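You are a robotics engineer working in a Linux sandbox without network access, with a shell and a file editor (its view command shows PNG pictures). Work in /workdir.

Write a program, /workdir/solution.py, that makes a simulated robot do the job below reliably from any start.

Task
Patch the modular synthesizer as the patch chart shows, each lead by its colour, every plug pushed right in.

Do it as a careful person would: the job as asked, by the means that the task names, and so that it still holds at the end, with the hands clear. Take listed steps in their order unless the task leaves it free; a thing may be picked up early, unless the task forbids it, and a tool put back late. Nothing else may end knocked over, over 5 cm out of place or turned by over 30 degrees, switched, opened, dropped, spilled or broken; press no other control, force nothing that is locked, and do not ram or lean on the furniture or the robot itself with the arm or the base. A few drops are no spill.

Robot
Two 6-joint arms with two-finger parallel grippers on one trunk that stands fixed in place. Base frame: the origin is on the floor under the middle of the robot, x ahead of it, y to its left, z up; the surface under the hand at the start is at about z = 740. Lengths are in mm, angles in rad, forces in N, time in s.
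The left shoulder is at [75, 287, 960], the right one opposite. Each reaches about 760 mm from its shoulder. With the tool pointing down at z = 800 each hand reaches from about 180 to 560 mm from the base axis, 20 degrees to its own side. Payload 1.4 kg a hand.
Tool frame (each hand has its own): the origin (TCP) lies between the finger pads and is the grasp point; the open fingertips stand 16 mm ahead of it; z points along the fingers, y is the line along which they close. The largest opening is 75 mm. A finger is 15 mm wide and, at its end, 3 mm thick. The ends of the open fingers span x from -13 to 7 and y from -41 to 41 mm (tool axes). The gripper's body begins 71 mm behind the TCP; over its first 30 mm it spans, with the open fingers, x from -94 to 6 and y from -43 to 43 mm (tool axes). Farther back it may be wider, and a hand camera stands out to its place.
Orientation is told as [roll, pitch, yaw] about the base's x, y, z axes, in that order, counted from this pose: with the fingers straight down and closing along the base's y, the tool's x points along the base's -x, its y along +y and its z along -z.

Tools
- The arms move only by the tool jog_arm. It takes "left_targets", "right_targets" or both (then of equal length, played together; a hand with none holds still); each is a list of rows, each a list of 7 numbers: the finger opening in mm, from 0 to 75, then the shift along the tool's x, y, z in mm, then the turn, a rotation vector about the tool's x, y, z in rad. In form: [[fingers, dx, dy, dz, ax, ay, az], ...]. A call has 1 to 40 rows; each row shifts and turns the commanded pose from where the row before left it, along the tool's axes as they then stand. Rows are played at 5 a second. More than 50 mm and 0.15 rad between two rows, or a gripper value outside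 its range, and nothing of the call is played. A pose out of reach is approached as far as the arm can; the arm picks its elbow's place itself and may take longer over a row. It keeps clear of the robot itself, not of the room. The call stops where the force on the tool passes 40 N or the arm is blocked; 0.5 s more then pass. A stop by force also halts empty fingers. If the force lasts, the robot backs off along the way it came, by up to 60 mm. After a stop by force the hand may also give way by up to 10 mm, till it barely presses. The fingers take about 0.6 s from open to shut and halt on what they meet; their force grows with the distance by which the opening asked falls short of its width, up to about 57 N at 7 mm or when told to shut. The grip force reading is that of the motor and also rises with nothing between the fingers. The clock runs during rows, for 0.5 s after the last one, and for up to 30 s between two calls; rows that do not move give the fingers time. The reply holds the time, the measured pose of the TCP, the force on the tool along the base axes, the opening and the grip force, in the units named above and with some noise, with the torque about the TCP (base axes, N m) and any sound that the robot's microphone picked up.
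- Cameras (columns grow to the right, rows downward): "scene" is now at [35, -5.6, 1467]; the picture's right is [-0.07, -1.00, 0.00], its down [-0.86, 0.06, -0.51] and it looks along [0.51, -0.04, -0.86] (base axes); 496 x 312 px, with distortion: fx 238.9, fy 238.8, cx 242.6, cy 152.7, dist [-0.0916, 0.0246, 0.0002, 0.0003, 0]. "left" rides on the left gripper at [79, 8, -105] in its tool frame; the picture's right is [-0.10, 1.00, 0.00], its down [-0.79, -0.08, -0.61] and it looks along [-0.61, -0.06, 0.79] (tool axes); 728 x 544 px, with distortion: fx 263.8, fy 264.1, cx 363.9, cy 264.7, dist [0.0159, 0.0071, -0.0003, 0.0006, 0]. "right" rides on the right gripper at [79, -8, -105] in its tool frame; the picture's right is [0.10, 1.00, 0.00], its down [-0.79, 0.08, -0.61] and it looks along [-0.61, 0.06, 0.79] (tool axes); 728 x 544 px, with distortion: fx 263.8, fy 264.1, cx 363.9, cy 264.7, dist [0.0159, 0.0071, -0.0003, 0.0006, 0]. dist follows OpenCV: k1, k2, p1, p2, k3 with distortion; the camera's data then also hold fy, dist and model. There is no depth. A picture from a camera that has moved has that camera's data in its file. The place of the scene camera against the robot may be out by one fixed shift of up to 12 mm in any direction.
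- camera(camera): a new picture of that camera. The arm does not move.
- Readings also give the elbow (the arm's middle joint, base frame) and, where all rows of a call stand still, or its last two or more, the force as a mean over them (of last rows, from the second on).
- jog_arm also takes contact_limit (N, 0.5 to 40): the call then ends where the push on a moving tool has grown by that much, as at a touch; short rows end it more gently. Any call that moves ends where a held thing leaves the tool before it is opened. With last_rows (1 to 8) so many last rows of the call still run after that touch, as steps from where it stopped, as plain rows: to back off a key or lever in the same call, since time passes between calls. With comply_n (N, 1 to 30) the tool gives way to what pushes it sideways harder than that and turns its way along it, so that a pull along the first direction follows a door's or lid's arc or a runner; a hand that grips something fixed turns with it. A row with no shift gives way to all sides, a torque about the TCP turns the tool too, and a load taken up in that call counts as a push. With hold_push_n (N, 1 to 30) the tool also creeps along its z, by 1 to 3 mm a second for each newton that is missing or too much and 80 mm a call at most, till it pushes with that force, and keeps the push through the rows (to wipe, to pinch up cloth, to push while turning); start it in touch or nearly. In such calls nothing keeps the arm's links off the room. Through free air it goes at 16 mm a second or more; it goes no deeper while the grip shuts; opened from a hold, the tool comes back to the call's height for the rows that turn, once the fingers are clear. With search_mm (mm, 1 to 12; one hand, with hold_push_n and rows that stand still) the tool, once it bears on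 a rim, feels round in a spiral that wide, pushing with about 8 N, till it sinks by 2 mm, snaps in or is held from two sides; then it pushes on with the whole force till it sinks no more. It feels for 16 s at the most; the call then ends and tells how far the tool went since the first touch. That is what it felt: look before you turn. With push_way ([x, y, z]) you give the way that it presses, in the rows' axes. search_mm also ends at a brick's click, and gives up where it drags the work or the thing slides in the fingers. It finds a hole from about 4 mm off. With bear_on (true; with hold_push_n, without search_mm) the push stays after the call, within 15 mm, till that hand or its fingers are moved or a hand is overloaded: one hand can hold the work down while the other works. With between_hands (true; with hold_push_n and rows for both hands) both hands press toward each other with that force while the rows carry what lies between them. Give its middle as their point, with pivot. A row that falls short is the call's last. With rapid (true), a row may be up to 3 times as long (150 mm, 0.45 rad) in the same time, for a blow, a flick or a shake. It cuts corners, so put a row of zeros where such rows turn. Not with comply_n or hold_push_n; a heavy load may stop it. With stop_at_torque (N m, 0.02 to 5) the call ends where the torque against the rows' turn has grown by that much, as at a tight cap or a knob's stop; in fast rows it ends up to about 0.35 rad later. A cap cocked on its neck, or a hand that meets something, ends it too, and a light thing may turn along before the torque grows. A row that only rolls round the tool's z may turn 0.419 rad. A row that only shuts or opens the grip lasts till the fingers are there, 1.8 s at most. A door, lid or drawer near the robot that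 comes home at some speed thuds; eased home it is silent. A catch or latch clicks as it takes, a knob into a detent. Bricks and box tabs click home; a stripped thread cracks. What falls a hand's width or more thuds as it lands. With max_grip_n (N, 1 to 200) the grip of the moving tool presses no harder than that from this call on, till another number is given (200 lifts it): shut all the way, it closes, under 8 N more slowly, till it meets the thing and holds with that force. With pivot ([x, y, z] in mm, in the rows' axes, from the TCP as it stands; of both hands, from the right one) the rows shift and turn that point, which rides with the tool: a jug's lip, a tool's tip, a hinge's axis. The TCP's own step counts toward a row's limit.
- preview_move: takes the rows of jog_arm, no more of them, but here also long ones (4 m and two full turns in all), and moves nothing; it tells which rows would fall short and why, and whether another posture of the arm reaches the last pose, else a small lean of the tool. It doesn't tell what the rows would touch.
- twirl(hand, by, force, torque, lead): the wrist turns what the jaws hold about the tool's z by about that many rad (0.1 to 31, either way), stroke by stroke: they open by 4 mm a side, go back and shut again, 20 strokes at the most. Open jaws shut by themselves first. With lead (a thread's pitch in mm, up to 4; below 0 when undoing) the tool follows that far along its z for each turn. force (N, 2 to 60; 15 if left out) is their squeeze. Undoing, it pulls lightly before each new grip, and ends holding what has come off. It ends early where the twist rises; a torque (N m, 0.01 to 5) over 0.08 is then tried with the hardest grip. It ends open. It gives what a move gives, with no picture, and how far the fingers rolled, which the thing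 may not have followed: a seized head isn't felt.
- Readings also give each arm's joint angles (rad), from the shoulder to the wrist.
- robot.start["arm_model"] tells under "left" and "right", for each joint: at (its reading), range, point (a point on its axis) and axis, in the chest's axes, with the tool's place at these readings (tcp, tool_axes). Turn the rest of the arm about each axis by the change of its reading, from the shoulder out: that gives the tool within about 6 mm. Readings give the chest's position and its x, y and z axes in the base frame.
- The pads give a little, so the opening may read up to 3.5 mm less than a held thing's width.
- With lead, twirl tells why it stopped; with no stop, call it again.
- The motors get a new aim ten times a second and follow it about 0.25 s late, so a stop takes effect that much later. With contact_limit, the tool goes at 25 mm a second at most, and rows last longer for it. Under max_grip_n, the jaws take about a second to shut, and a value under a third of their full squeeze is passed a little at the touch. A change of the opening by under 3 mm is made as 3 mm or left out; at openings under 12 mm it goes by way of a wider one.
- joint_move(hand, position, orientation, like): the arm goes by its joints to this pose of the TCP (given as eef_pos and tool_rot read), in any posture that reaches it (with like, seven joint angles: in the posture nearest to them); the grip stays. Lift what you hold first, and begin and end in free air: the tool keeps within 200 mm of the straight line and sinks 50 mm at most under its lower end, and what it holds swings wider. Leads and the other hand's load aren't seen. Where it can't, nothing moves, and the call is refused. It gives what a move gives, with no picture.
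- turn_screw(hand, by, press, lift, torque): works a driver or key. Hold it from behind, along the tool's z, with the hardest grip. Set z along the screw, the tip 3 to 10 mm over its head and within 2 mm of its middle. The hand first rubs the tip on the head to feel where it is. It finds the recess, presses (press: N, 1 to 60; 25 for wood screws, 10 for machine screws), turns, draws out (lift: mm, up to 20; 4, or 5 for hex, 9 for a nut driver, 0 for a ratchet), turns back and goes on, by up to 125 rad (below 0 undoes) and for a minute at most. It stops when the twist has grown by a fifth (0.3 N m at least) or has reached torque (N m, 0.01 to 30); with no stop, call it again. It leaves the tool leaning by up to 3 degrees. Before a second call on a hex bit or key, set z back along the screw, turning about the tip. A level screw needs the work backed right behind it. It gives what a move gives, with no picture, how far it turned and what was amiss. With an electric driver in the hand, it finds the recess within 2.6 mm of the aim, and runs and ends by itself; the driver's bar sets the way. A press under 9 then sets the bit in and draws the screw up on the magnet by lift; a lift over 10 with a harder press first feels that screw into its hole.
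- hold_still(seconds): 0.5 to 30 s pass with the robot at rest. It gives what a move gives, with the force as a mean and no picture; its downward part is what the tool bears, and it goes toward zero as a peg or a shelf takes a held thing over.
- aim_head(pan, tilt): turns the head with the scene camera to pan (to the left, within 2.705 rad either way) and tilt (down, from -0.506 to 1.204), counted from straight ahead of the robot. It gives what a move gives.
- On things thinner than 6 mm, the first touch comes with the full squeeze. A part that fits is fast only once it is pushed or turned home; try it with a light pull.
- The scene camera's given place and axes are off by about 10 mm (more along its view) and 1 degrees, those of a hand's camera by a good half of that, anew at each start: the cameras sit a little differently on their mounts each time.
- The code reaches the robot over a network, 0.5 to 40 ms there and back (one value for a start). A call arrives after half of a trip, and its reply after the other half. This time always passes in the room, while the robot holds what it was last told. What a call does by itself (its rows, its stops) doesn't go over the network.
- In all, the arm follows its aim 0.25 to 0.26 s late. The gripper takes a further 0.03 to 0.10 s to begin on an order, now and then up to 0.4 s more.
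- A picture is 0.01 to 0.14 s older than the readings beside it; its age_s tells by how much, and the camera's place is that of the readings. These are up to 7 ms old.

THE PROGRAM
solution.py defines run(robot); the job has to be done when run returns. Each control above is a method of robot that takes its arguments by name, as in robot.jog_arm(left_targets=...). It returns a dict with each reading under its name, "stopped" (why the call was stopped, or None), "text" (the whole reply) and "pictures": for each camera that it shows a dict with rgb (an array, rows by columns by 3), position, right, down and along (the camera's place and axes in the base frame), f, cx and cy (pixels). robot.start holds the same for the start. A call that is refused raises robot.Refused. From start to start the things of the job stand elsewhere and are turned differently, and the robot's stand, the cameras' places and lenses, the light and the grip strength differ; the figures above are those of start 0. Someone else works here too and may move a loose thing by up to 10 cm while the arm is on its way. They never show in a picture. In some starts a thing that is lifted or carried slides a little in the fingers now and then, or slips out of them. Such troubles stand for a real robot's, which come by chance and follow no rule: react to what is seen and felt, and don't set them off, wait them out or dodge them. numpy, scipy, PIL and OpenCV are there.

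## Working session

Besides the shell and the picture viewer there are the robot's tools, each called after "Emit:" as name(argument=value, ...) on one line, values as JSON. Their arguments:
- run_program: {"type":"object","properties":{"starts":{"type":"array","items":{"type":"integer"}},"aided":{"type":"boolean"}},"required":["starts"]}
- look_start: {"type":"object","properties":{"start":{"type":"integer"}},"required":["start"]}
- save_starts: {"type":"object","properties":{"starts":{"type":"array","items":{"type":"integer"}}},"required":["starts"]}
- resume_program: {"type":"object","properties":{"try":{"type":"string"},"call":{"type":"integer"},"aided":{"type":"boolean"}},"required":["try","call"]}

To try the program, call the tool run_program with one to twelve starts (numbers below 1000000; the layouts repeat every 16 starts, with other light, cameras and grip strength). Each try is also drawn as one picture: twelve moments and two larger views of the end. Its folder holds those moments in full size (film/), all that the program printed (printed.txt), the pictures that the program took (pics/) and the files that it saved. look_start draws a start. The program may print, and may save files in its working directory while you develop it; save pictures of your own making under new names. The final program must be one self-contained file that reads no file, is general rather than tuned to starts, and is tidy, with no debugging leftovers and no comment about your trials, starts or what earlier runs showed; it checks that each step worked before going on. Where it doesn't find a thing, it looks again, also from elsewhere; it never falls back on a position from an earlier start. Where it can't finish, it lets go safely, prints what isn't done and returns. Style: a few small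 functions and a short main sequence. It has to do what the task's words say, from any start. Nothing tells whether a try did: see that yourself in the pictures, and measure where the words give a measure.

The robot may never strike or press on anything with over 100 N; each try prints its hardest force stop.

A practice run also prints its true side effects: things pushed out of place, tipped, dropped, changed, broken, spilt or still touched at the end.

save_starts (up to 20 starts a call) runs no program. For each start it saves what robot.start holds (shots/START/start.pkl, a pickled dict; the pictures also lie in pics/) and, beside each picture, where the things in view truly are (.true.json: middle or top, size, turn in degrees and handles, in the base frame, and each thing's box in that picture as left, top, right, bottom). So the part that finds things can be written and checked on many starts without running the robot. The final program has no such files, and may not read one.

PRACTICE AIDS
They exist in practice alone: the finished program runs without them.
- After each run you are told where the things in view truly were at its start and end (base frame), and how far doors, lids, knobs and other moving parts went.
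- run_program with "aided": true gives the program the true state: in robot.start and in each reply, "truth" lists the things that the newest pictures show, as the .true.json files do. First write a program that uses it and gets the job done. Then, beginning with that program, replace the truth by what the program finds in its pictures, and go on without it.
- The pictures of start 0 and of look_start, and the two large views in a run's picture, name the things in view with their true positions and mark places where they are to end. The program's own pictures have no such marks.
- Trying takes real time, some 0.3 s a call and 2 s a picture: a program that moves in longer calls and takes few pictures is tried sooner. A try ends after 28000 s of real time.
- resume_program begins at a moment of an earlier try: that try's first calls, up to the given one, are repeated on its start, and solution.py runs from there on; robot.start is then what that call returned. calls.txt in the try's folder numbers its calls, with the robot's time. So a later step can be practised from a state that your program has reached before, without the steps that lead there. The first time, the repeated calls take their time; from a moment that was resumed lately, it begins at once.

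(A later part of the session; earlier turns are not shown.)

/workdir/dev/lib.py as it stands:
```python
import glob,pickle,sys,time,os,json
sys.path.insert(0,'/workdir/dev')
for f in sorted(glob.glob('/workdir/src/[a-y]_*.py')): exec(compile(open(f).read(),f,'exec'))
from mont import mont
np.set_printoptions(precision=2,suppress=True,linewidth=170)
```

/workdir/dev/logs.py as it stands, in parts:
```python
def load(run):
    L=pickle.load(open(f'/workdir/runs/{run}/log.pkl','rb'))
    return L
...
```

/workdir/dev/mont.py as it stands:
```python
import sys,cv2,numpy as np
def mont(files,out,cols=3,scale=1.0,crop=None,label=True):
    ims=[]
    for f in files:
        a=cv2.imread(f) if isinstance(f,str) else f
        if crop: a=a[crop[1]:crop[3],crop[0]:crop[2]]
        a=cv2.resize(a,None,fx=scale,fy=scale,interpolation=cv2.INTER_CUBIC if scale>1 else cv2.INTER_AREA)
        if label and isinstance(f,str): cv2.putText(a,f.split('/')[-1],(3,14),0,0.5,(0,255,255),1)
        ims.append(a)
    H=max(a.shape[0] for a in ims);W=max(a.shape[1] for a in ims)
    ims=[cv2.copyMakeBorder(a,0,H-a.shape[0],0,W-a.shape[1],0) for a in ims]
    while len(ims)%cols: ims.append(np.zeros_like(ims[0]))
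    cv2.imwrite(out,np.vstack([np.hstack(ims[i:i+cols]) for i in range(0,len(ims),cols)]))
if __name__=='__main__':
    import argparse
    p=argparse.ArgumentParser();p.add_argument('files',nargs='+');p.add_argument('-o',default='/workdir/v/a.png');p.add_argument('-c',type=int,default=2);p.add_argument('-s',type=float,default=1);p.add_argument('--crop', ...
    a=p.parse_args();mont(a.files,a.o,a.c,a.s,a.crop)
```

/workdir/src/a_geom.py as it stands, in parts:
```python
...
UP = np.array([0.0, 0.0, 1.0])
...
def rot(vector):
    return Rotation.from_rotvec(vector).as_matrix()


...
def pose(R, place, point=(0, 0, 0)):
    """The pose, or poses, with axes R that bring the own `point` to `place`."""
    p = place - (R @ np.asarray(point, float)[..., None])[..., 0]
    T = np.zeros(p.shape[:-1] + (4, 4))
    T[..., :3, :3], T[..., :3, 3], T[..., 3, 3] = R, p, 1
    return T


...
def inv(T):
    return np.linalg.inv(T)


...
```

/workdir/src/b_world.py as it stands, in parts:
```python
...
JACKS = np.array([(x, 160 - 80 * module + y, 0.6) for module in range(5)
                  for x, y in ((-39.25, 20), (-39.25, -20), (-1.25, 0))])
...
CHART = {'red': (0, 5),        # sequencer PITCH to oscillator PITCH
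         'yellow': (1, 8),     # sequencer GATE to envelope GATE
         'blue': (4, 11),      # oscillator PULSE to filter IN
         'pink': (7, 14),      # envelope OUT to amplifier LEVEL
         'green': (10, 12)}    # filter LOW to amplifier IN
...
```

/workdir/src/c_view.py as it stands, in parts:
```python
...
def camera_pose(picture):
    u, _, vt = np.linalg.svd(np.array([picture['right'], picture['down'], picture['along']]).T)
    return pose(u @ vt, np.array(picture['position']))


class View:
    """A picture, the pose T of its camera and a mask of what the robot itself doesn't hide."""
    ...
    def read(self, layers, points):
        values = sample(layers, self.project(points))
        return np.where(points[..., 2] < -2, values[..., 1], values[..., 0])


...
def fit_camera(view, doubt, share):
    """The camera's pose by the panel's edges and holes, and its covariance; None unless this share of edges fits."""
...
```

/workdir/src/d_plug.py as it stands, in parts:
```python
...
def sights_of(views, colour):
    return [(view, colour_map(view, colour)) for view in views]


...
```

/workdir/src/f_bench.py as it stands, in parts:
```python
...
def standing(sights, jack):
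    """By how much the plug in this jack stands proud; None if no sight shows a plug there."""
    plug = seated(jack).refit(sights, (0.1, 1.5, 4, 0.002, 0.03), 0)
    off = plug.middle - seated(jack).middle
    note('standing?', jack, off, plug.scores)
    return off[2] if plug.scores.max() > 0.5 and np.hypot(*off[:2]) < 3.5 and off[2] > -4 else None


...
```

Emit:
run_program(starts=[208,210,211,213,214,215,217,219,220,221,222,223])

```text
start 208: the program ran to its end; ended at 1965 s after 673 calls; force stops 1, the hardest at 40 N; side effects: none; picture: runs/059_start208/film.png
truly, at the start (base frame, mm): red patch lead middle [386.0, -170.0, 743.0]; red plug middle [430.0, -256.0, 745.0], turned -166.0 degrees; red plug middle [389.0, -267.0, 745.0], turned -166.0 degrees; yellow patch lead middle [354.0, 64.0, 745.0]; yellow plug middle [288.0, 134.0, 746.0], turned 31.0 degrees; yellow plug middle [325.0, 157.0, 745.0], turned 30.0 degrees; blue patch lead middle [688.0, 13.0, 743.0]; blue plug middle [700.0, -83.0, 745.0], turned 175.0 degrees; blue plug middle [658.0, -80.0, 745.0], turned 175.0 degrees; green patch lead middle [353.0, 40.0, 744.0]; green plug middle [379.0, 137.0, 746.0], turned -26.0 degrees; green plug middle [409.0, 115.0, 746.0], turned -23.0 degrees; pink patch lead middle [312.0, 35.0, 745.0]; pink plug middle [326.0, -61.0, 746.0], turned 179.0 degrees; pink plug middle [293.0, -59.0, 745.0], turned -178.0 degrees; roller cap middle [310.0, 346.0, 746.0], turned -90.0 degrees
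truly, at the end (base frame, mm): red patch lead middle [491.0, 82.0, 823.0]; red plug middle [499.0, 144.0, 801.0], turned 90.0 degrees; red plug middle [525.0, 41.0, 801.0], turned 116.0 degrees; yellow patch lead middle [484.0, 27.0, 825.0]; yellow plug middle [494.0, 105.0, 801.0], turned 61.0 degrees; yellow plug middle [516.0, -39.0, 801.0], turned 102.0 degrees; blue patch lead middle [524.0, -59.0, 835.0]; blue plug middle [485.0, 25.0, 801.0], turned 108.0 degrees; blue plug middle [507.0, -118.0, 801.0], turned -18.0 degrees; green patch lead middle [465.0, -151.0, 827.0]; green plug middle [467.0, -134.0, 801.0], turned -25.0 degrees; green plug middle [463.0, -174.0, 801.0], turned -152.0 degrees; pink patch lead middle [501.0, -131.0, 831.0]; pink plug middle [476.0, -54.0, 801.0], turned 83.0 degrees; pink plug middle [498.0, -198.0, 801.0], turned -16.0 degrees; speed knob middle [308.0, 515.0, 748.0], turned -40.0 degrees
The red lead is plugged in.
The yellow lead is plugged in.
The blue lead is plugged in.
The pink lead is plugged in.
The green lead is plugged in.

start 210: the program ran to its end; ended at 1382 s after 472 calls; force stops 0; side effects: none; picture: runs/059_start210/film.png
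truly, at the start (base frame, mm): red patch lead middle [440.0, -222.0, 742.0]; red plug middle [503.0, -296.0, 745.0], turned -152.0 degrees; red plug middle [465.0, -315.0, 745.0], turned -152.0 degrees; yellow patch lead middle [321.0, 42.0, 743.0]; yellow plug middle [289.0, 134.0, 745.0], turned 7.0 degrees; yellow plug middle [330.0, 139.0, 745.0], turned 7.0 degrees; blue patch lead middle [694.0, -53.0, 743.0]; blue plug middle [679.0, -151.0, 745.0], turned 152.0 degrees; blue plug middle [642.0, -132.0, 745.0], turned 152.0 degrees; green patch lead middle [384.0, 87.0, 743.0]; green plug middle [362.0, 183.0, 745.0], turned 0.0 degrees; green plug middle [404.0, 183.0, 745.0], turned 0.0 degrees; pink patch lead middle [303.0, -111.0, 743.0]; pink plug middle [345.0, -199.0, 745.0], turned -167.0 degrees; pink plug middle [304.0, -209.0, 745.0], turned -167.0 degrees; roller cap middle [310.0, 296.0, 746.0], turned -90.0 degrees
truly, at the end (base frame, mm): red patch lead middle [533.0, 94.0, 830.0]; red plug middle [473.0, 142.0, 801.0], turned 90.0 degrees; red plug middle [510.0, 41.0, 801.0], turned 36.0 degrees; yellow patch lead middle [523.0, 33.0, 877.0]; yellow plug middle [509.0, -39.0, 801.0], turned 79.0 degrees; yellow plug middle [473.0, 102.0, 801.0], turned 83.0 degrees; blue patch lead middle [518.0, -41.0, 880.0]; blue plug middle [508.0, -119.0, 801.0], turned 106.0 degrees; blue plug middle [472.0, 22.0, 801.0], turned 52.0 degrees; green patch lead middle [444.0, -157.0, 813.0]; green plug middle [470.0, -138.0, 801.0], turned 48.0 degrees; green plug middle [470.0, -179.0, 801.0], turned 79.0 degrees; pink patch lead middle [491.0, -141.0, 830.0]; pink plug middle [471.0, -59.0, 801.0], turned 49.0 degrees; pink plug middle [508.0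, -199.0, 801.0], turned 109.0 degrees; speed knob middle [308.0, 465.0, 748.0], turned -40.0 degrees
The red lead is plugged in.
The yellow lead is plugged in.
The blue lead is plugged in.
The pink lead is plugged in.
The green lead is plugged in.

start 211: the program ran to its end; ended at 1493 s after 513 calls; force stops 0; side effects: none; picture: runs/059_start211/film.png
truly, at the start (base frame, mm): red patch lead middle [471.0, -162.0, 743.0]; red plug middle [468.0, -257.0, 746.0], turned 167.0 degrees; red plug middle [434.0, -250.0, 745.0], turned 171.0 degrees; yellow patch lead middle [260.0, 160.0, 742.0]; yellow plug middle [288.0, 253.0, 745.0], turned -29.0 degrees; yellow plug middle [325.0, 232.0, 745.0], turned -29.0 degrees; blue patch lead middle [513.0, -146.0, 743.0]; blue plug middle [560.0, -230.0, 745.0], turned -163.0 degrees; blue plug middle [523.0, -242.0, 745.0], turned -164.0 degrees; green patch lead middle [419.0, 107.0, 743.0]; green plug middle [373.0, 192.0, 745.0], turned 16.0 degrees; green plug middle [413.0, 204.0, 745.0], turned 16.0 degrees; pink patch lead middle [331.0, -151.0, 743.0]; pink plug middle [329.0, -248.0, 745.0], turned 167.0 degrees; pink plug middle [288.0, -238.0, 745.0], turned 167.0 degrees; roller cap middle [310.0, 346.0, 746.0], turned -90.0 degrees
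truly, at the end (base frame, mm): red patch lead middle [547.0, 166.0, 840.0]; red plug middle [524.0, 114.0, 801.0], turned 65.0 degrees; yellow patch lead middle [521.0, 104.0, 885.0]; yellow plug middle [528.0, 34.0, 801.0], turned 70.0 degrees; yellow plug middle [483.0, 172.0, 801.0], turned 85.0 degrees; blue patch lead middle [516.0, 22.0, 834.0]; blue plug middle [487.0, 92.0, 801.0], turned -41.0 degrees; blue plug middle [532.0, -46.0, 801.0], turned 117.0 degrees; green patch lead middle [457.0, -101.0, 839.0]; green plug middle [496.0, -67.0, 801.0], turned 52.0 degrees; green plug middle [497.0, -107.0, 801.0], turned 146.0 degrees; pink patch lead middle [514.0, -61.0, 880.0]; pink plug middle [491.0, 12.0, 801.0], turned 51.0 degrees; pink plug middle [536.0, -126.0, 801.0], turned 117.0 degrees; speed knob middle [308.0, 515.0, 748.0], turned -40.0 degrees; roller cap middle [310.0, 450.0, 746.0], turned -90.0 degrees
The red lead is plugged in.
The yellow lead is plugged in.
The blue lead is plugged in.
The pink lead is plugged in.
The green lead is plugged in.

start 213: the program ran to its end; ended at 1508 s after 504 calls; force stops 0; side effects: none; picture: runs/059_start213/film.png
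truly, at the start (base frame, mm): red patch lead middle [466.0, -186.0, 742.0]; red plug middle [481.0, -282.0, 745.0], turned 176.0 degrees; red plug middle [439.0, -279.0, 745.0], turned 176.0 degrees; yellow patch lead middle [387.0, 193.0, 743.0]; yellow plug middle [361.0, 286.0, 745.0], turned 3.0 degrees; yellow plug middle [403.0, 289.0, 745.0], turned 3.0 degrees; blue patch lead middle [662.0, -101.0, 743.0]; blue plug middle [681.0, -197.0, 745.0], turned 179.0 degrees; blue plug middle [639.0, -196.0, 745.0], turned 179.0 degrees; green patch lead middle [383.0, -4.0, 744.0]; green plug middle [387.0, 94.0, 745.0], turned -15.0 degrees; green plug middle [428.0, 82.0, 745.0], turned -15.0 degrees; pink patch lead middle [350.0, -50.0, 743.0]; pink plug middle [321.0, -142.0, 745.0], turned 152.0 degrees; pink plug middle [285.0, -122.0, 745.0], turned 151.0 degrees; modular synthesizer middle [525.0, -19.0, 770.0], turned -90.0 degrees
truly, at the end (base frame, mm): red patch lead middle [519.0, 97.0, 818.0]; red plug middle [485.0, 160.0, 801.0], turned 75.0 degrees; red plug middle [524.0, 60.0, 801.0], turned 89.0 degrees; yellow patch lead middle [528.0, 60.0, 880.0]; yellow plug middle [525.0, -20.0, 801.0], turned 83.0 degrees; yellow plug middle [486.0, 120.0, 801.0], turned -136.0 degrees; blue patch lead middle [532.0, -26.0, 882.0]; blue plug middle [526.0, -100.0, 801.0], turned 66.0 degrees; blue plug middle [487.0, 40.0, 801.0], turned 67.0 degrees; green patch lead middle [501.0, -108.0, 828.0]; green plug middle [489.0, -121.0, 801.0], turned 152.0 degrees; green plug middle [489.0, -160.0, 801.0], turned 96.0 degrees; pink patch lead middle [520.0, -101.0, 834.0]; pink plug middle [487.0, -40.0, 801.0], turned 12.0 degrees; pink plug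 middle [527.0, -180.0, 801.0], turned 113.0 degrees; speed knob middle [308.0, 515.0, 748.0], turned -40.0 degrees
The red lead is plugged in.
The yellow lead is plugged in.
The blue lead is plugged in.
The pink lead is plugged in.
The green lead is plugged in.

start 214: the program ran to its end; ended at 1760 s after 582 calls; force stops 0; side effects: none; picture: runs/059_start214/film.png
truly, at the start (base frame, mm): red patch lead middle [500.0, -140.0, 743.0]; red plug middle [518.0, -236.0, 745.0], turned 177.0 degrees; red plug middle [476.0, -233.0, 745.0], turned 179.0 degrees; yellow patch lead middle [283.0, 240.0, 743.0]; yellow plug middle [295.0, 336.0, 745.0], turned -20.0 degrees; yellow plug middle [335.0, 322.0, 745.0], turned -20.0 degrees; blue patch lead middle [655.0, 76.0, 743.0]; blue plug middle [688.0, -16.0, 745.0], turned -172.0 degrees; blue plug middle [647.0, -21.0, 745.0], turned -172.0 degrees; green patch lead middle [437.0, 99.0, 743.0]; green plug middle [381.0, 179.0, 745.0], turned 22.0 degrees; green plug middle [420.0, 195.0, 745.0], turned 22.0 degrees; pink patch lead middle [390.0, -81.0, 743.0]; pink plug middle [365.0, -175.0, 745.0], turned 153.0 degrees; pink plug middle [327.0, -156.0, 745.0], turned 153.0 degrees; roller cap middle [310.0, 396.0, 746.0], turned -90.0 degrees
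truly, at the end (base frame, mm): red patch lead middle [535.0, 210.0, 852.0]; red plug middle [479.0, 271.0, 801.0], turned 80.0 degrees; yellow patch lead middle [470.0, 154.0, 836.0]; yellow plug middle [475.0, 231.0, 801.0], turned 83.0 degrees; yellow plug middle [502.0, 89.0, 801.0], turned 106.0 degrees; blue patch lead middle [469.0, 78.0, 826.0]; blue plug middle [469.0, 152.0, 801.0], turned 76.0 degrees; blue plug middle [495.0, 9.0, 801.0], turned 77.0 degrees; green patch lead middle [464.0, -42.0, 827.0]; green plug middle [456.0, -8.0, 801.0], turned 66.0 degrees; green plug middle [453.0, -48.0, 801.0], turned 164.0 degrees; pink patch lead middle [493.0, -8.0, 830.0]; pink plug middle [462.0, 72.0, 801.0], turned 62.0 degrees; pink plug middle [489.0, -71.0, 801.0], turned -9.0 degrees; roller cap middle [310.0, 500.0, 746.0], turned -90.0 degrees; roller cap middle [310.0, 448.0, 746.0], turned -90.0 degrees
The red lead is plugged in.
The yellow lead is plugged in.
The blue lead is plugged in.
The pink lead is plugged in.
The green lead is plugged in.

start 215: the program ran to its end; ended at 1478 s after 524 calls; force stops 0; side effects: none; picture: runs/059_start215/film.png
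truly, at the start (base frame, mm): red patch lead middle [455.0, -196.0, 743.0]; red plug middle [503.0, -280.0, 745.0], turned -163.0 degrees; red plug middle [463.0, -293.0, 745.0], turned -163.0 degrees; yellow patch lead middle [315.0, 93.0, 743.0]; yellow plug middle [287.0, 186.0, 745.0], turned 4.0 degrees; yellow plug middle [329.0, 189.0, 745.0], turned 4.0 degrees; blue patch lead middle [686.0, -91.0, 743.0]; blue plug middle [688.0, -189.0, 745.0], turned 169.0 degrees; blue plug middle [647.0, -181.0, 745.0], turned 169.0 degrees; green patch lead middle [360.0, -25.0, 743.0]; green plug middle [359.0, 73.0, 745.0], turned -11.0 degrees; green plug middle [400.0, 64.0, 745.0], turned -11.0 degrees; pink patch lead middle [423.0, -162.0, 744.0]; pink plug middle [384.0, -251.0, 746.0], turned 147.0 degrees; pink plug middle [352.0, -228.0, 745.0], turned 144.0 degrees; roller cap middle [310.0, 346.0, 746.0], turned -90.0 degrees
truly, at the end (base frame, mm): red patch lead middle [566.0, 150.0, 836.0]; red plug middle [500.0, 202.0, 801.0], turned 78.0 degrees; red plug middle [540.0, 103.0, 801.0], turned 66.0 degrees; yellow patch lead middle [529.0, 85.0, 858.0]; yellow plug middle [501.0, 162.0, 801.0], turned 85.0 degrees; yellow plug middle [542.0, 23.0, 801.0], turned 132.0 degrees; blue patch lead middle [553.0, 19.0, 878.0]; blue plug middle [544.0, -57.0, 801.0], turned 83.0 degrees; blue plug middle [503.0, 82.0, 801.0], turned 59.0 degrees; green patch lead middle [513.0, -72.0, 831.0]; green plug middle [506.0, -78.0, 801.0], turned 176.0 degrees; green plug middle [507.0, -118.0, 801.0], turned 112.0 degrees; pink patch lead middle [534.0, -74.0, 830.0]; pink plug middle [504.0, 2.0, 801.0], turned 57.0 degrees; pink plug middle [545.0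, -137.0, 801.0], turned 15.0 degrees; speed knob middle [308.0, 515.0, 748.0], turned -40.0 degrees
The red lead is plugged in.
The yellow lead is plugged in.
The blue lead is plugged in.
The pink lead is plugged in.
The green lead is plugged in.

start 217: the program ran to its end; ended at 1564 s after 539 calls; force stops 0; side effects: none; picture: runs/059_start217/film.png
truly, at the start (base frame, mm): red patch lead middle [389.0, -62.0, 744.0]; red plug middle [431.0, -151.0, 745.0], turned -164.0 degrees; red plug middle [399.0, -156.0, 746.0], turned -163.0 degrees; yellow patch lead middle [350.0, 179.0, 743.0]; yellow plug middle [288.0, 253.0, 745.0], turned 27.0 degrees; yellow plug middle [326.0, 273.0, 745.0], turned 27.0 degrees; blue patch lead middle [695.0, 89.0, 743.0]; blue plug middle [692.0, -8.0, 745.0], turned 166.0 degrees; green patch lead middle [424.0, 190.0, 743.0]; green plug middle [400.0, 284.0, 745.0], turned 2.0 degrees; green plug middle [442.0, 286.0, 745.0], turned 2.0 degrees; pink patch lead middle [388.0, -143.0, 743.0]; pink plug middle [407.0, -239.0, 745.0], turned 179.0 degrees; pink plug middle [365.0, -238.0, 745.0], turned -180.0 degrees; modular synthesizer middle [555.0, 56.0, 770.0], turned -90.0 degrees; roller cap middle [310.0, 396.0, 746.0], turned -90.0 degrees
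truly, at the end (base frame, mm): red patch lead middle [547.0, 183.0, 885.0]; red plug middle [535.0, 132.0, 801.0], turned -9.0 degrees; red plug middle [510.0, 236.0, 801.0], turned 131.0 degrees; yellow patch lead middle [491.0, 126.0, 861.0]; yellow plug middle [505.0, 197.0, 801.0], turned 78.0 degrees; yellow plug middle [525.0, 53.0, 801.0], turned 134.0 degrees; blue patch lead middle [531.0, 33.0, 841.0]; blue plug middle [495.0, 117.0, 801.0], turned 83.0 degrees; blue plug middle [515.0, -26.0, 801.0], turned -9.0 degrees; green patch lead middle [461.0, -75.0, 820.0]; green plug middle [475.0, -41.0, 801.0], turned 46.0 degrees; green plug middle [470.0, -81.0, 801.0], turned 83.0 degrees; pink patch lead middle [476.0, -35.0, 824.0]; pink plug middle [485.0, 38.0, 801.0], turned 82.0 degrees; pink plug middle [505.0, -106.0, 801.0], turned 113.0 degrees; speed knob middle [308.0, 565.0, 748.0], turned -40.0 degrees
The red lead is plugged in.
The yellow lead is plugged in.
The blue lead is plugged in.
The pink lead is plugged in.
The green lead is plugged in.

start 219: the program ran to its end; ended at 1395 s after 488 calls; force stops 0; side effects: none; picture: runs/059_start219/film.png
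truly, at the start (base frame, mm): red patch lead middle [375.0, -249.0, 744.0]; red plug middle [454.0, -313.0, 745.0], turned -138.0 degrees; red plug middle [418.0, -331.0, 745.0], turned -140.0 degrees; yellow patch lead middle [312.0, 139.0, 743.0]; yellow plug middle [325.0, 235.0, 745.0], turned -20.0 degrees; yellow plug middle [364.0, 221.0, 745.0], turned -20.0 degrees; blue patch lead middle [636.0, -151.0, 743.0]; blue plug middle [676.0, -240.0, 745.0], turned -168.0 degrees; blue plug middle [634.0, -249.0, 745.0], turned -168.0 degrees; green patch lead middle [412.0, -15.0, 743.0]; green plug middle [364.0, 70.0, 745.0], turned 17.0 degrees; green plug middle [404.0, 83.0, 745.0], turned 17.0 degrees; pink patch lead middle [343.0, -195.0, 744.0]; pink plug middle [321.0, -289.0, 745.0], turned 158.0 degrees; pink plug middle [290.0, -275.0, 745.0], turned 159.0 degrees; roller cap middle [310.0, 296.0, 746.0], turned -90.0 degrees
truly, at the end (base frame, mm): red patch lead middle [548.0, 80.0, 832.0]; red plug middle [493.0, 139.0, 801.0], turned 88.0 degrees; red plug middle [524.0, 36.0, 801.0], turned -13.0 degrees; yellow patch lead middle [508.0, 10.0, 849.0]; yellow plug middle [491.0, 99.0, 801.0], turned 67.0 degrees; yellow plug middle [519.0, -44.0, 801.0], turned 123.0 degrees; blue patch lead middle [491.0, -55.0, 829.0]; blue plug middle [485.0, 19.0, 801.0], turned 50.0 degrees; blue plug middle [514.0, -123.0, 801.0], turned 67.0 degrees; green patch lead middle [483.0, -129.0, 828.0]; green plug middle [475.0, -141.0, 801.0], turned 168.0 degrees; green plug middle [472.0, -181.0, 801.0], turned 96.0 degrees; pink patch lead middle [532.0, -127.0, 873.0]; pink plug middle [508.0, -203.0, 801.0], turned 76.0 degrees; pink plug middle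 [480.0, -61.0, 801.0], turned 108.0 degrees; speed knob middle [308.0, 465.0, 748.0], turned -40.0 degrees
The red lead is plugged in.
The yellow lead is plugged in.
The blue lead is plugged in.
The pink lead is plugged in.
The green lead is plugged in.

start 220: the program ran to its end; ended at 1314 s after 450 calls; force stops 0; side effects: none; picture: runs/059_start220/film.png
truly, at the start (base frame, mm): red patch lead middle [360.0, -16.0, 746.0]; red plug middle [425.0, -89.0, 746.0], turned -151.0 degrees; red plug middle [387.0, -109.0, 746.0], turned -153.0 degrees; yellow patch lead middle [274.0, 54.0, 743.0]; yellow plug middle [286.0, 150.0, 745.0], turned -19.0 degrees; yellow plug middle [326.0, 136.0, 745.0], turned -19.0 degrees; blue patch lead middle [667.0, -22.0, 743.0]; blue plug middle [689.0, -116.0, 745.0], turned -179.0 degrees; green patch lead middle [421.0, 51.0, 743.0]; green plug middle [383.0, 141.0, 745.0], turned 10.0 degrees; green plug middle [425.0, 149.0, 745.0], turned 10.0 degrees; pink patch lead middle [360.0, -66.0, 743.0]; pink plug middle [334.0, -159.0, 745.0], turned 151.0 degrees; pink plug middle [296.0, -140.0, 745.0], turned 152.0 degrees; roller cap middle [310.0, 346.0, 746.0], turned -90.0 degrees; reel nut middle [375.0, 360.0, 748.0], turned -90.0 degrees
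truly, at the end (base frame, mm): red patch lead middle [546.0, 163.0, 874.0]; red plug middle [529.0, 94.0, 801.0], turned 126.0 degrees; red plug middle [495.0, 196.0, 801.0], turned 110.0 degrees; yellow patch lead middle [540.0, 89.0, 877.0]; yellow plug middle [525.0, 15.0, 801.0], turned 68.0 degrees; yellow plug middle [493.0, 156.0, 801.0], turned 65.0 degrees; blue patch lead middle [540.0, 7.0, 876.0]; blue plug middle [521.0, -65.0, 801.0], turned 99.0 degrees; blue plug middle [490.0, 76.0, 801.0], turned 55.0 degrees; green patch lead middle [457.0, -110.0, 815.0]; green plug middle [483.0, -84.0, 801.0], turned 52.0 degrees; green plug middle [481.0, -124.0, 801.0], turned 89.0 degrees; pink patch lead middle [506.0, -74.0, 889.0]; pink plug middle [486.0, -4.0, 801.0], turned -82.0 degrees; pink plug middle [518.0, -145.0, 801.0], turned -153.0 degrees; speed knob middle [308.0, 515.0, 748.0], turned -40.0 degrees
The red lead is plugged in.
The yellow lead is plugged in.
The blue lead is plugged in.
The pink lead is plugged in.
The green lead is plugged in.

start 221: the program ran to its end; ended at 1288 s after 439 calls; force stops 0; side effects: none; picture: runs/059_start221/film.png
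truly, at the start (base frame, mm): red patch lead middle [342.0, -51.0, 743.0]; red plug middle [414.0, -117.0, 745.0], turned -145.0 degrees; red plug middle [379.0, -141.0, 745.0], turned -145.0 degrees; yellow patch lead middle [392.0, 199.0, 743.0]; yellow plug middle [351.0, 287.0, 745.0], turned 13.0 degrees; yellow plug middle [391.0, 296.0, 745.0], turned 13.0 degrees; blue patch lead middle [674.0, 17.0, 743.0]; blue plug middle [695.0, -78.0, 745.0], turned -180.0 degrees; blue plug middle [653.0, -79.0, 745.0], turned -180.0 degrees; green patch lead middle [436.0, 23.0, 743.0]; green plug middle [374.0, 98.0, 745.0], turned 27.0 degrees; green plug middle [411.0, 118.0, 745.0], turned 27.0 degrees; pink patch lead middle [417.0, -200.0, 743.0]; pink plug middle [406.0, -296.0, 745.0], turned 162.0 degrees; pink plug middle [367.0, -283.0, 745.0], turned 162.0 degrees; roller cap middle [310.0, 346.0, 746.0], turned -90.0 degrees
truly, at the end (base frame, mm): red patch lead middle [489.0, 90.0, 825.0]; red plug middle [492.0, 152.0, 801.0], turned 87.0 degrees; red plug middle [526.0, 51.0, 801.0], turned 123.0 degrees; yellow patch lead middle [510.0, 27.0, 846.0]; yellow plug middle [490.0, 112.0, 801.0], turned 69.0 degrees; yellow plug middle [524.0, -29.0, 801.0], turned 115.0 degrees; blue patch lead middle [486.0, -43.0, 827.0]; blue plug middle [488.0, 32.0, 801.0], turned 42.0 degrees; blue plug middle [521.0, -109.0, 801.0], turned 81.0 degrees; green patch lead middle [517.0, -136.0, 856.0]; green plug middle [482.0, -128.0, 801.0], turned 166.0 degrees; green plug middle [481.0, -168.0, 801.0], turned 130.0 degrees; pink patch lead middle [510.0, -116.0, 831.0]; pink plug middle [485.0, -48.0, 801.0], turned 67.0 degrees; pink plug middle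 [518.0, -189.0, 801.0], turned 15.0 degrees; speed knob middle [308.0, 515.0, 748.0], turned -40.0 degrees
The red lead is plugged in.
The yellow lead is plugged in.
The blue lead is plugged in.
The pink lead is plugged in.
The green lead is plugged in.

start 222: the program ran to its end; ended at 2127 s after 738 calls; force stops 0; side effects: none; picture: runs/059_start222/film.png
truly, at the start (base frame, mm): red patch lead middle [565.0, 161.0, 743.0]; red plug middle [609.0, 74.0, 745.0], turned -165.0 degrees; red plug middle [568.0, 64.0, 745.0], turned -167.0 degrees; yellow patch lead middle [351.0, 203.0, 747.0]; yellow plug middle [255.0, 221.0, 745.0], turned 64.0 degrees; yellow plug middle [273.0, 259.0, 746.0], turned 64.0 degrees; blue patch lead middle [586.0, 431.0, 743.0]; blue plug middle [671.0, 385.0, 745.0], turned -131.0 degrees; blue plug middle [644.0, 353.0, 745.0], turned -131.0 degrees; green patch lead middle [326.0, 420.0, 743.0]; green plug middle [232.0, 441.0, 745.0], turned 62.0 degrees; green plug middle [249.0, 479.0, 745.0], turned 66.0 degrees; pink patch lead middle [342.0, 223.0, 743.0]; pink plug middle [407.0, 151.0, 745.0], turned -150.0 degrees; pink plug middle [371.0, 130.0, 745.0], turned -150.0 degrees; modular synthesizer middle [487.0, 326.0, 770.0], turned -40.0 degrees
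truly, at the end (base frame, mm): red patch lead middle [379.0, 393.0, 873.0]; red plug middle [317.0, 396.0, 801.0], turned -98.0 degrees; red plug middle [419.0, 365.0, 801.0], turned -129.0 degrees; yellow patch lead middle [411.0, 332.0, 826.0]; yellow plug middle [348.0, 372.0, 801.0], turned -123.0 degrees; yellow plug middle [482.0, 316.0, 801.0], turned -153.0 degrees; blue patch lead middle [488.0, 302.0, 880.0]; blue plug middle [411.0, 323.0, 801.0], turned 152.0 degrees; blue plug middle [546.0, 267.0, 801.0], turned -170.0 degrees; green patch lead middle [601.0, 240.0, 851.0]; green plug middle [570.0, 201.0, 801.0], turned 110.0 degrees; green plug middle [538.0, 225.0, 801.0], turned 106.0 degrees; pink patch lead middle [560.0, 244.0, 829.0]; pink plug middle [475.0, 274.0, 801.0], turned 102.0 degrees; pink plug middle [609.0, 219.0, 801.0], turned 16.0 degrees; full reel middle [191.0, 572.0, 746.0], turned -45.0 degrees
The red lead is plugged in.
The yellow lead is plugged in.
The blue lead is plugged in.
The pink lead is plugged in.
The green lead is plugged in.

start 223: the program ran to its end; ended at 1371 s after 476 calls; force stops 1, the hardest at 40 N; side effects: none; picture: runs/059_start223/film.png
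truly, at the start (base frame, mm): red patch lead middle [473.0, -153.0, 743.0]; red plug middle [503.0, -247.0, 745.0], turned -179.0 degrees; red plug middle [461.0, -247.0, 745.0], turned -179.0 degrees; yellow patch lead middle [402.0, 212.0, 743.0]; yellow plug middle [334.0, 281.0, 745.0], turned 32.0 degrees; yellow plug middle [369.0, 304.0, 745.0], turned 32.0 degrees; blue patch lead middle [669.0, -87.0, 743.0]; blue plug middle [690.0, -182.0, 745.0], turned -180.0 degrees; green patch lead middle [408.0, 105.0, 743.0]; green plug middle [362.0, 192.0, 745.0], turned 15.0 degrees; green plug middle [405.0, 202.0, 746.0], turned 14.0 degrees; pink patch lead middle [395.0, -188.0, 743.0]; pink plug middle [409.0, -284.0, 745.0], turned 177.0 degrees; pink plug middle [368.0, -281.0, 745.0], turned 177.0 degrees; roller cap middle [310.0, 346.0, 746.0], turned -90.0 degrees; reel nut middle [375.0, 360.0, 748.0], turned -90.0 degrees
truly, at the end (base frame, mm): red patch lead middle [551.0, 164.0, 823.0]; red plug middle [488.0, 206.0, 801.0], turned 72.0 degrees; red plug middle [533.0, 109.0, 801.0], turned 68.0 degrees; yellow patch lead middle [524.0, 87.0, 830.0]; yellow plug middle [491.0, 166.0, 801.0], turned 78.0 degrees; yellow plug middle [539.0, 29.0, 801.0], turned 90.0 degrees; blue patch lead middle [553.0, 25.0, 876.0]; blue plug middle [545.0, -51.0, 801.0], turned 70.0 degrees; blue plug middle [497.0, 86.0, 801.0], turned 58.0 degrees; green patch lead middle [528.0, -63.0, 829.0]; green plug middle [509.0, -73.0, 801.0], turned 172.0 degrees; green plug middle [512.0, -113.0, 801.0], turned 112.0 degrees; pink patch lead middle [561.0, -52.0, 875.0]; pink plug middle [551.0, -131.0, 801.0], turned 104.0 degrees; pink plug middle [503.0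, 6.0, 801.0], turned 112.0 degrees; speed knob middle [308.0, 515.0, 748.0], turned -40.0 degrees
The red lead is plugged in.
The yellow lead is plugged in.
The blue lead is plugged in.
The pink lead is plugged in.
The green lead is plugged in.
```

View /workdir/runs/059_start211/film.png

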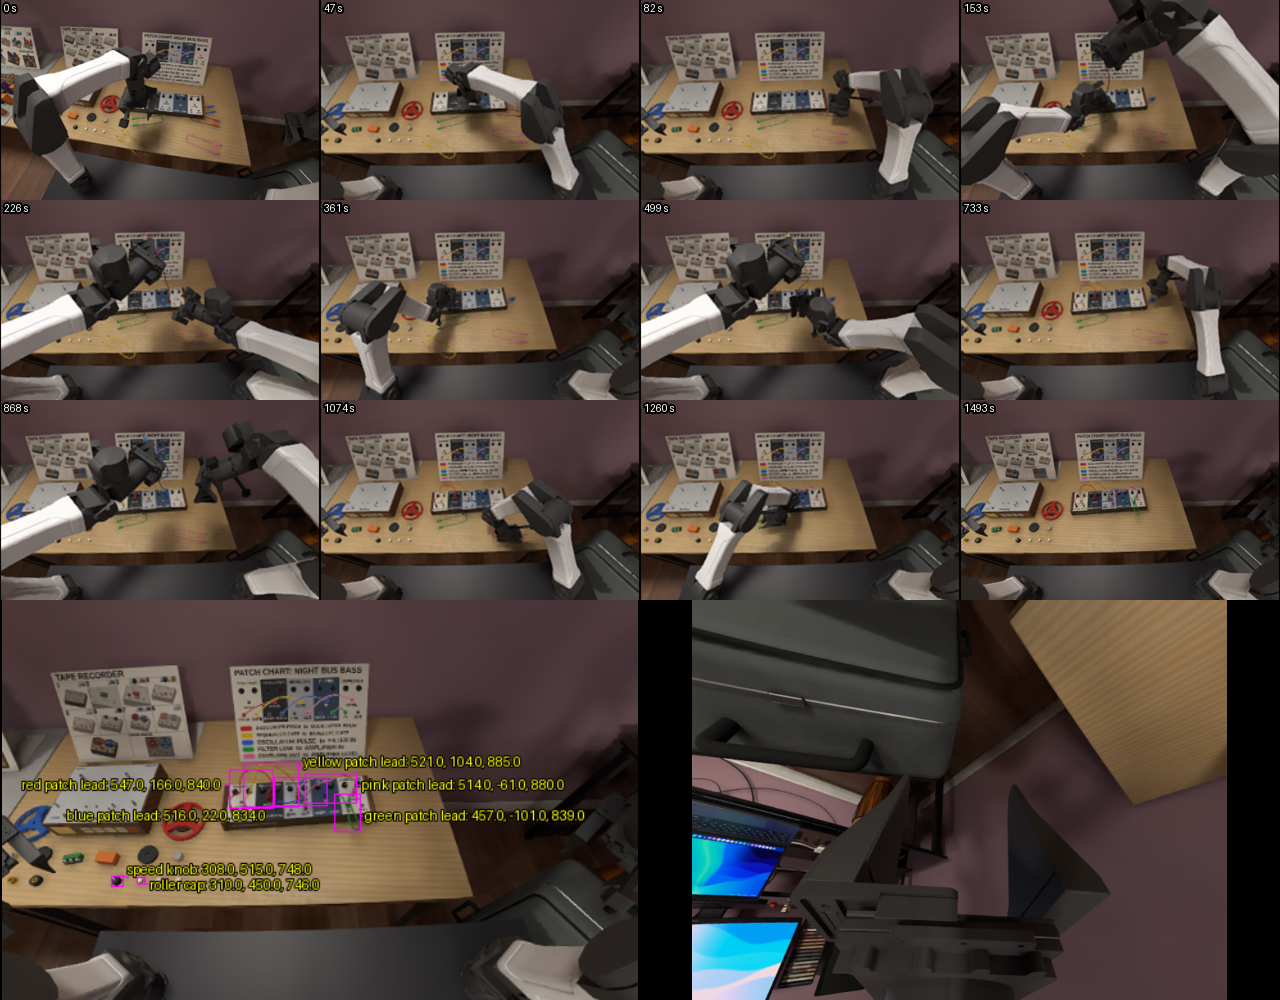

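```bash
cd /workdir; ls runs/059_start211/film; ls runs/059_start211/pics | tail -16; ls runs/059_start214/pics | tail -16; tail -5 runs/059_start211/calls.txt | cut -c1-300; grep -n -i "force" runs/059_start208/calls.txt | head -5 | cut -c1-300
```

```text
00_0s.png
01_47s.png
02_82s.png
03_153s.png
04_226s.png
05_361s.png
06_499s.png
07_733s.png
08_868s.png
09_1074s.png
10_1260s.png
11_1493s.png
556_left.json
556_left.png
559_left.json
559_left.png
561_left.json
561_left.png
563_left.json
563_left.png
565_left.json
565_left.png
567_left.json
567_left.png
571_right.json
571_right.png
573_right.json
573_right.png
628_right.json
628_right.png
631_right.json
631_right.png
634_left.json
634_left.png
636_left.json
636_left.png
638_left.json
638_left.png
640_left.json
640_left.png
642_left.json
642_left.png
645_left.json
645_left.png
509 1482.8 s jog_arm
510 1482.8 s camera
511 1486.9 s jog_arm
512 1487.0 s camera
513 1493.4 s jog_arm
```

```bash
cd /workdir; python3 -c "
import cv2,numpy as np,glob
rows=[]
for s in (211,214):
    f=sorted(glob.glob(f'runs/059_start{s}/pics/*.png'),key=lambda p:int(p.split('/')[-1].split('_')[0]))[-6:-4]; print(f)
    rows.append(np.hstack([cv2.convertScaleAbs(cv2.resize(cv2.imread(p)[::-1,::-1][220:480,160:560],None,fx=2,fy=2,interpolation=cv2.INTER_CUBIC),alpha=1.3) for p in f]))
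cv2.imwrite('v/a.png',np.vstack(rows))"
```

```text
['runs/059_start211/pics/561_left.png', 'runs/059_start211/pics/563_left.png']
['runs/059_start214/pics/634_left.png', 'runs/059_start214/pics/636_left.png']
```

View /workdir/v/a.png

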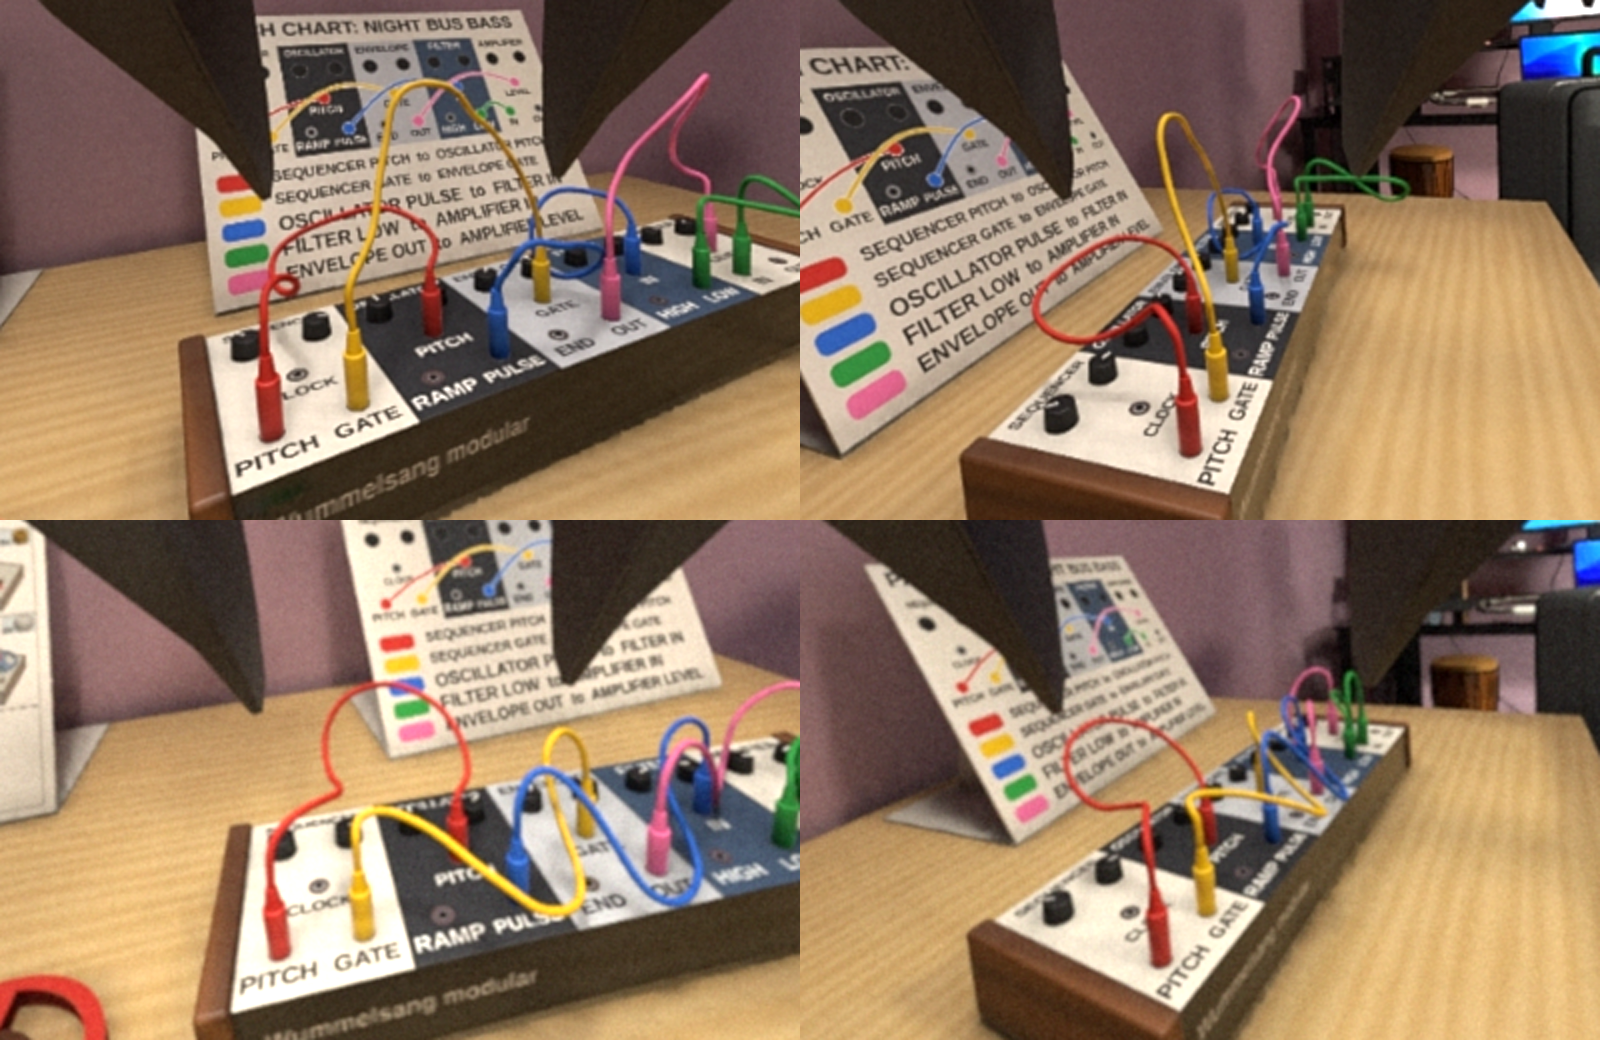

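```bash
cd /workdir; cat runs/059_start211/pics/561_left.json | cut -c1-600; cat > dev/m61.py <<'EOF'
# usage: m61.py run x y (of jack 1) x y (of jack 12): how proud the plugs stand in the last pictures
exec(open('/workdir/dev/lib.py').read())
def note(*a): pass
run=sys.argv[1]; a,b=np.array(sys.argv[2:6],float).reshape(2,2)
d=a-b; yaw=np.arctan2(d[1],d[0])-np.pi/2; P=pose(rot(yaw*UP),np.r_[a,790.6],JACKS[1])
files=sorted(glob.glob(f'/workdir/runs/{run}/pics/*t.png'),key=lambda p:int(p.split('/')[-1].split('_')[0]))[-6:]
views=[]
for f in files:
    p=json.load(open(f[:-3]+'json')); p['rgb']=cv2.imread(f)[...,::-1].copy(); p.setdefault('f',p.get('fx'))
    v=View(p,inv(P)@camera_pose(p)); fit=fit_camera(v,np.diag([0.07**2]*3+[20**2]*3),0.42)
    if fit: v.T=fit[0]
    views.append(v if fit else None)
for k,y in enumerate((120,0,-120)):
    V=[v for v in views[2*k:2*k+2] if v]
    for c,js in CHART.items():
        for j in js:
            if V and abs(JACKS[j][1]-y)<=60:
                s=standing(sights_of(V,c),j); print(c,j,len(V),s and round(s,1),end='; ')
print()
EOF
python3 dev/m61.py 059_start211 483 172 497 -107; python3 dev/m61.py 059_start214 475 231 453 -48
```

```text
{"position": [257.7, 232.0, 948.1], "right": [0.3948, 0.915, 0.083], "down": [0.0967, -0.1312, 0.9867], "along": [0.9137, -0.3816, -0.1403], "f": 263.8, "cx": 363.9, "cy": 264.7, "fy": 264.1, "dist": [0.0159, 0.0071, -0.0003, 0.0006, 0], "model": "radial", "age_s": 0.035}
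red 0 2 0.5; red 5 2 0.5; yellow 1 2 0.7; blue 4 2 0.4; yellow 8 2 1.4; blue 4 2 0.4; pink 7 2 0.7; blue 11 2 0.7; pink 14 2 0.5; green 10 2 0.4; green 12 2 0.4; 
red 0 2 0.4; red 5 2 None; yellow 1 2 0.8; blue 4 2 1.8; yellow 8 2 1.6; blue 4 2 8.3; pink 7 2 1.2; blue 11 2 0.4; pink 14 2 1.0; green 10 2 0.9; green 12 2 0.4; 
```

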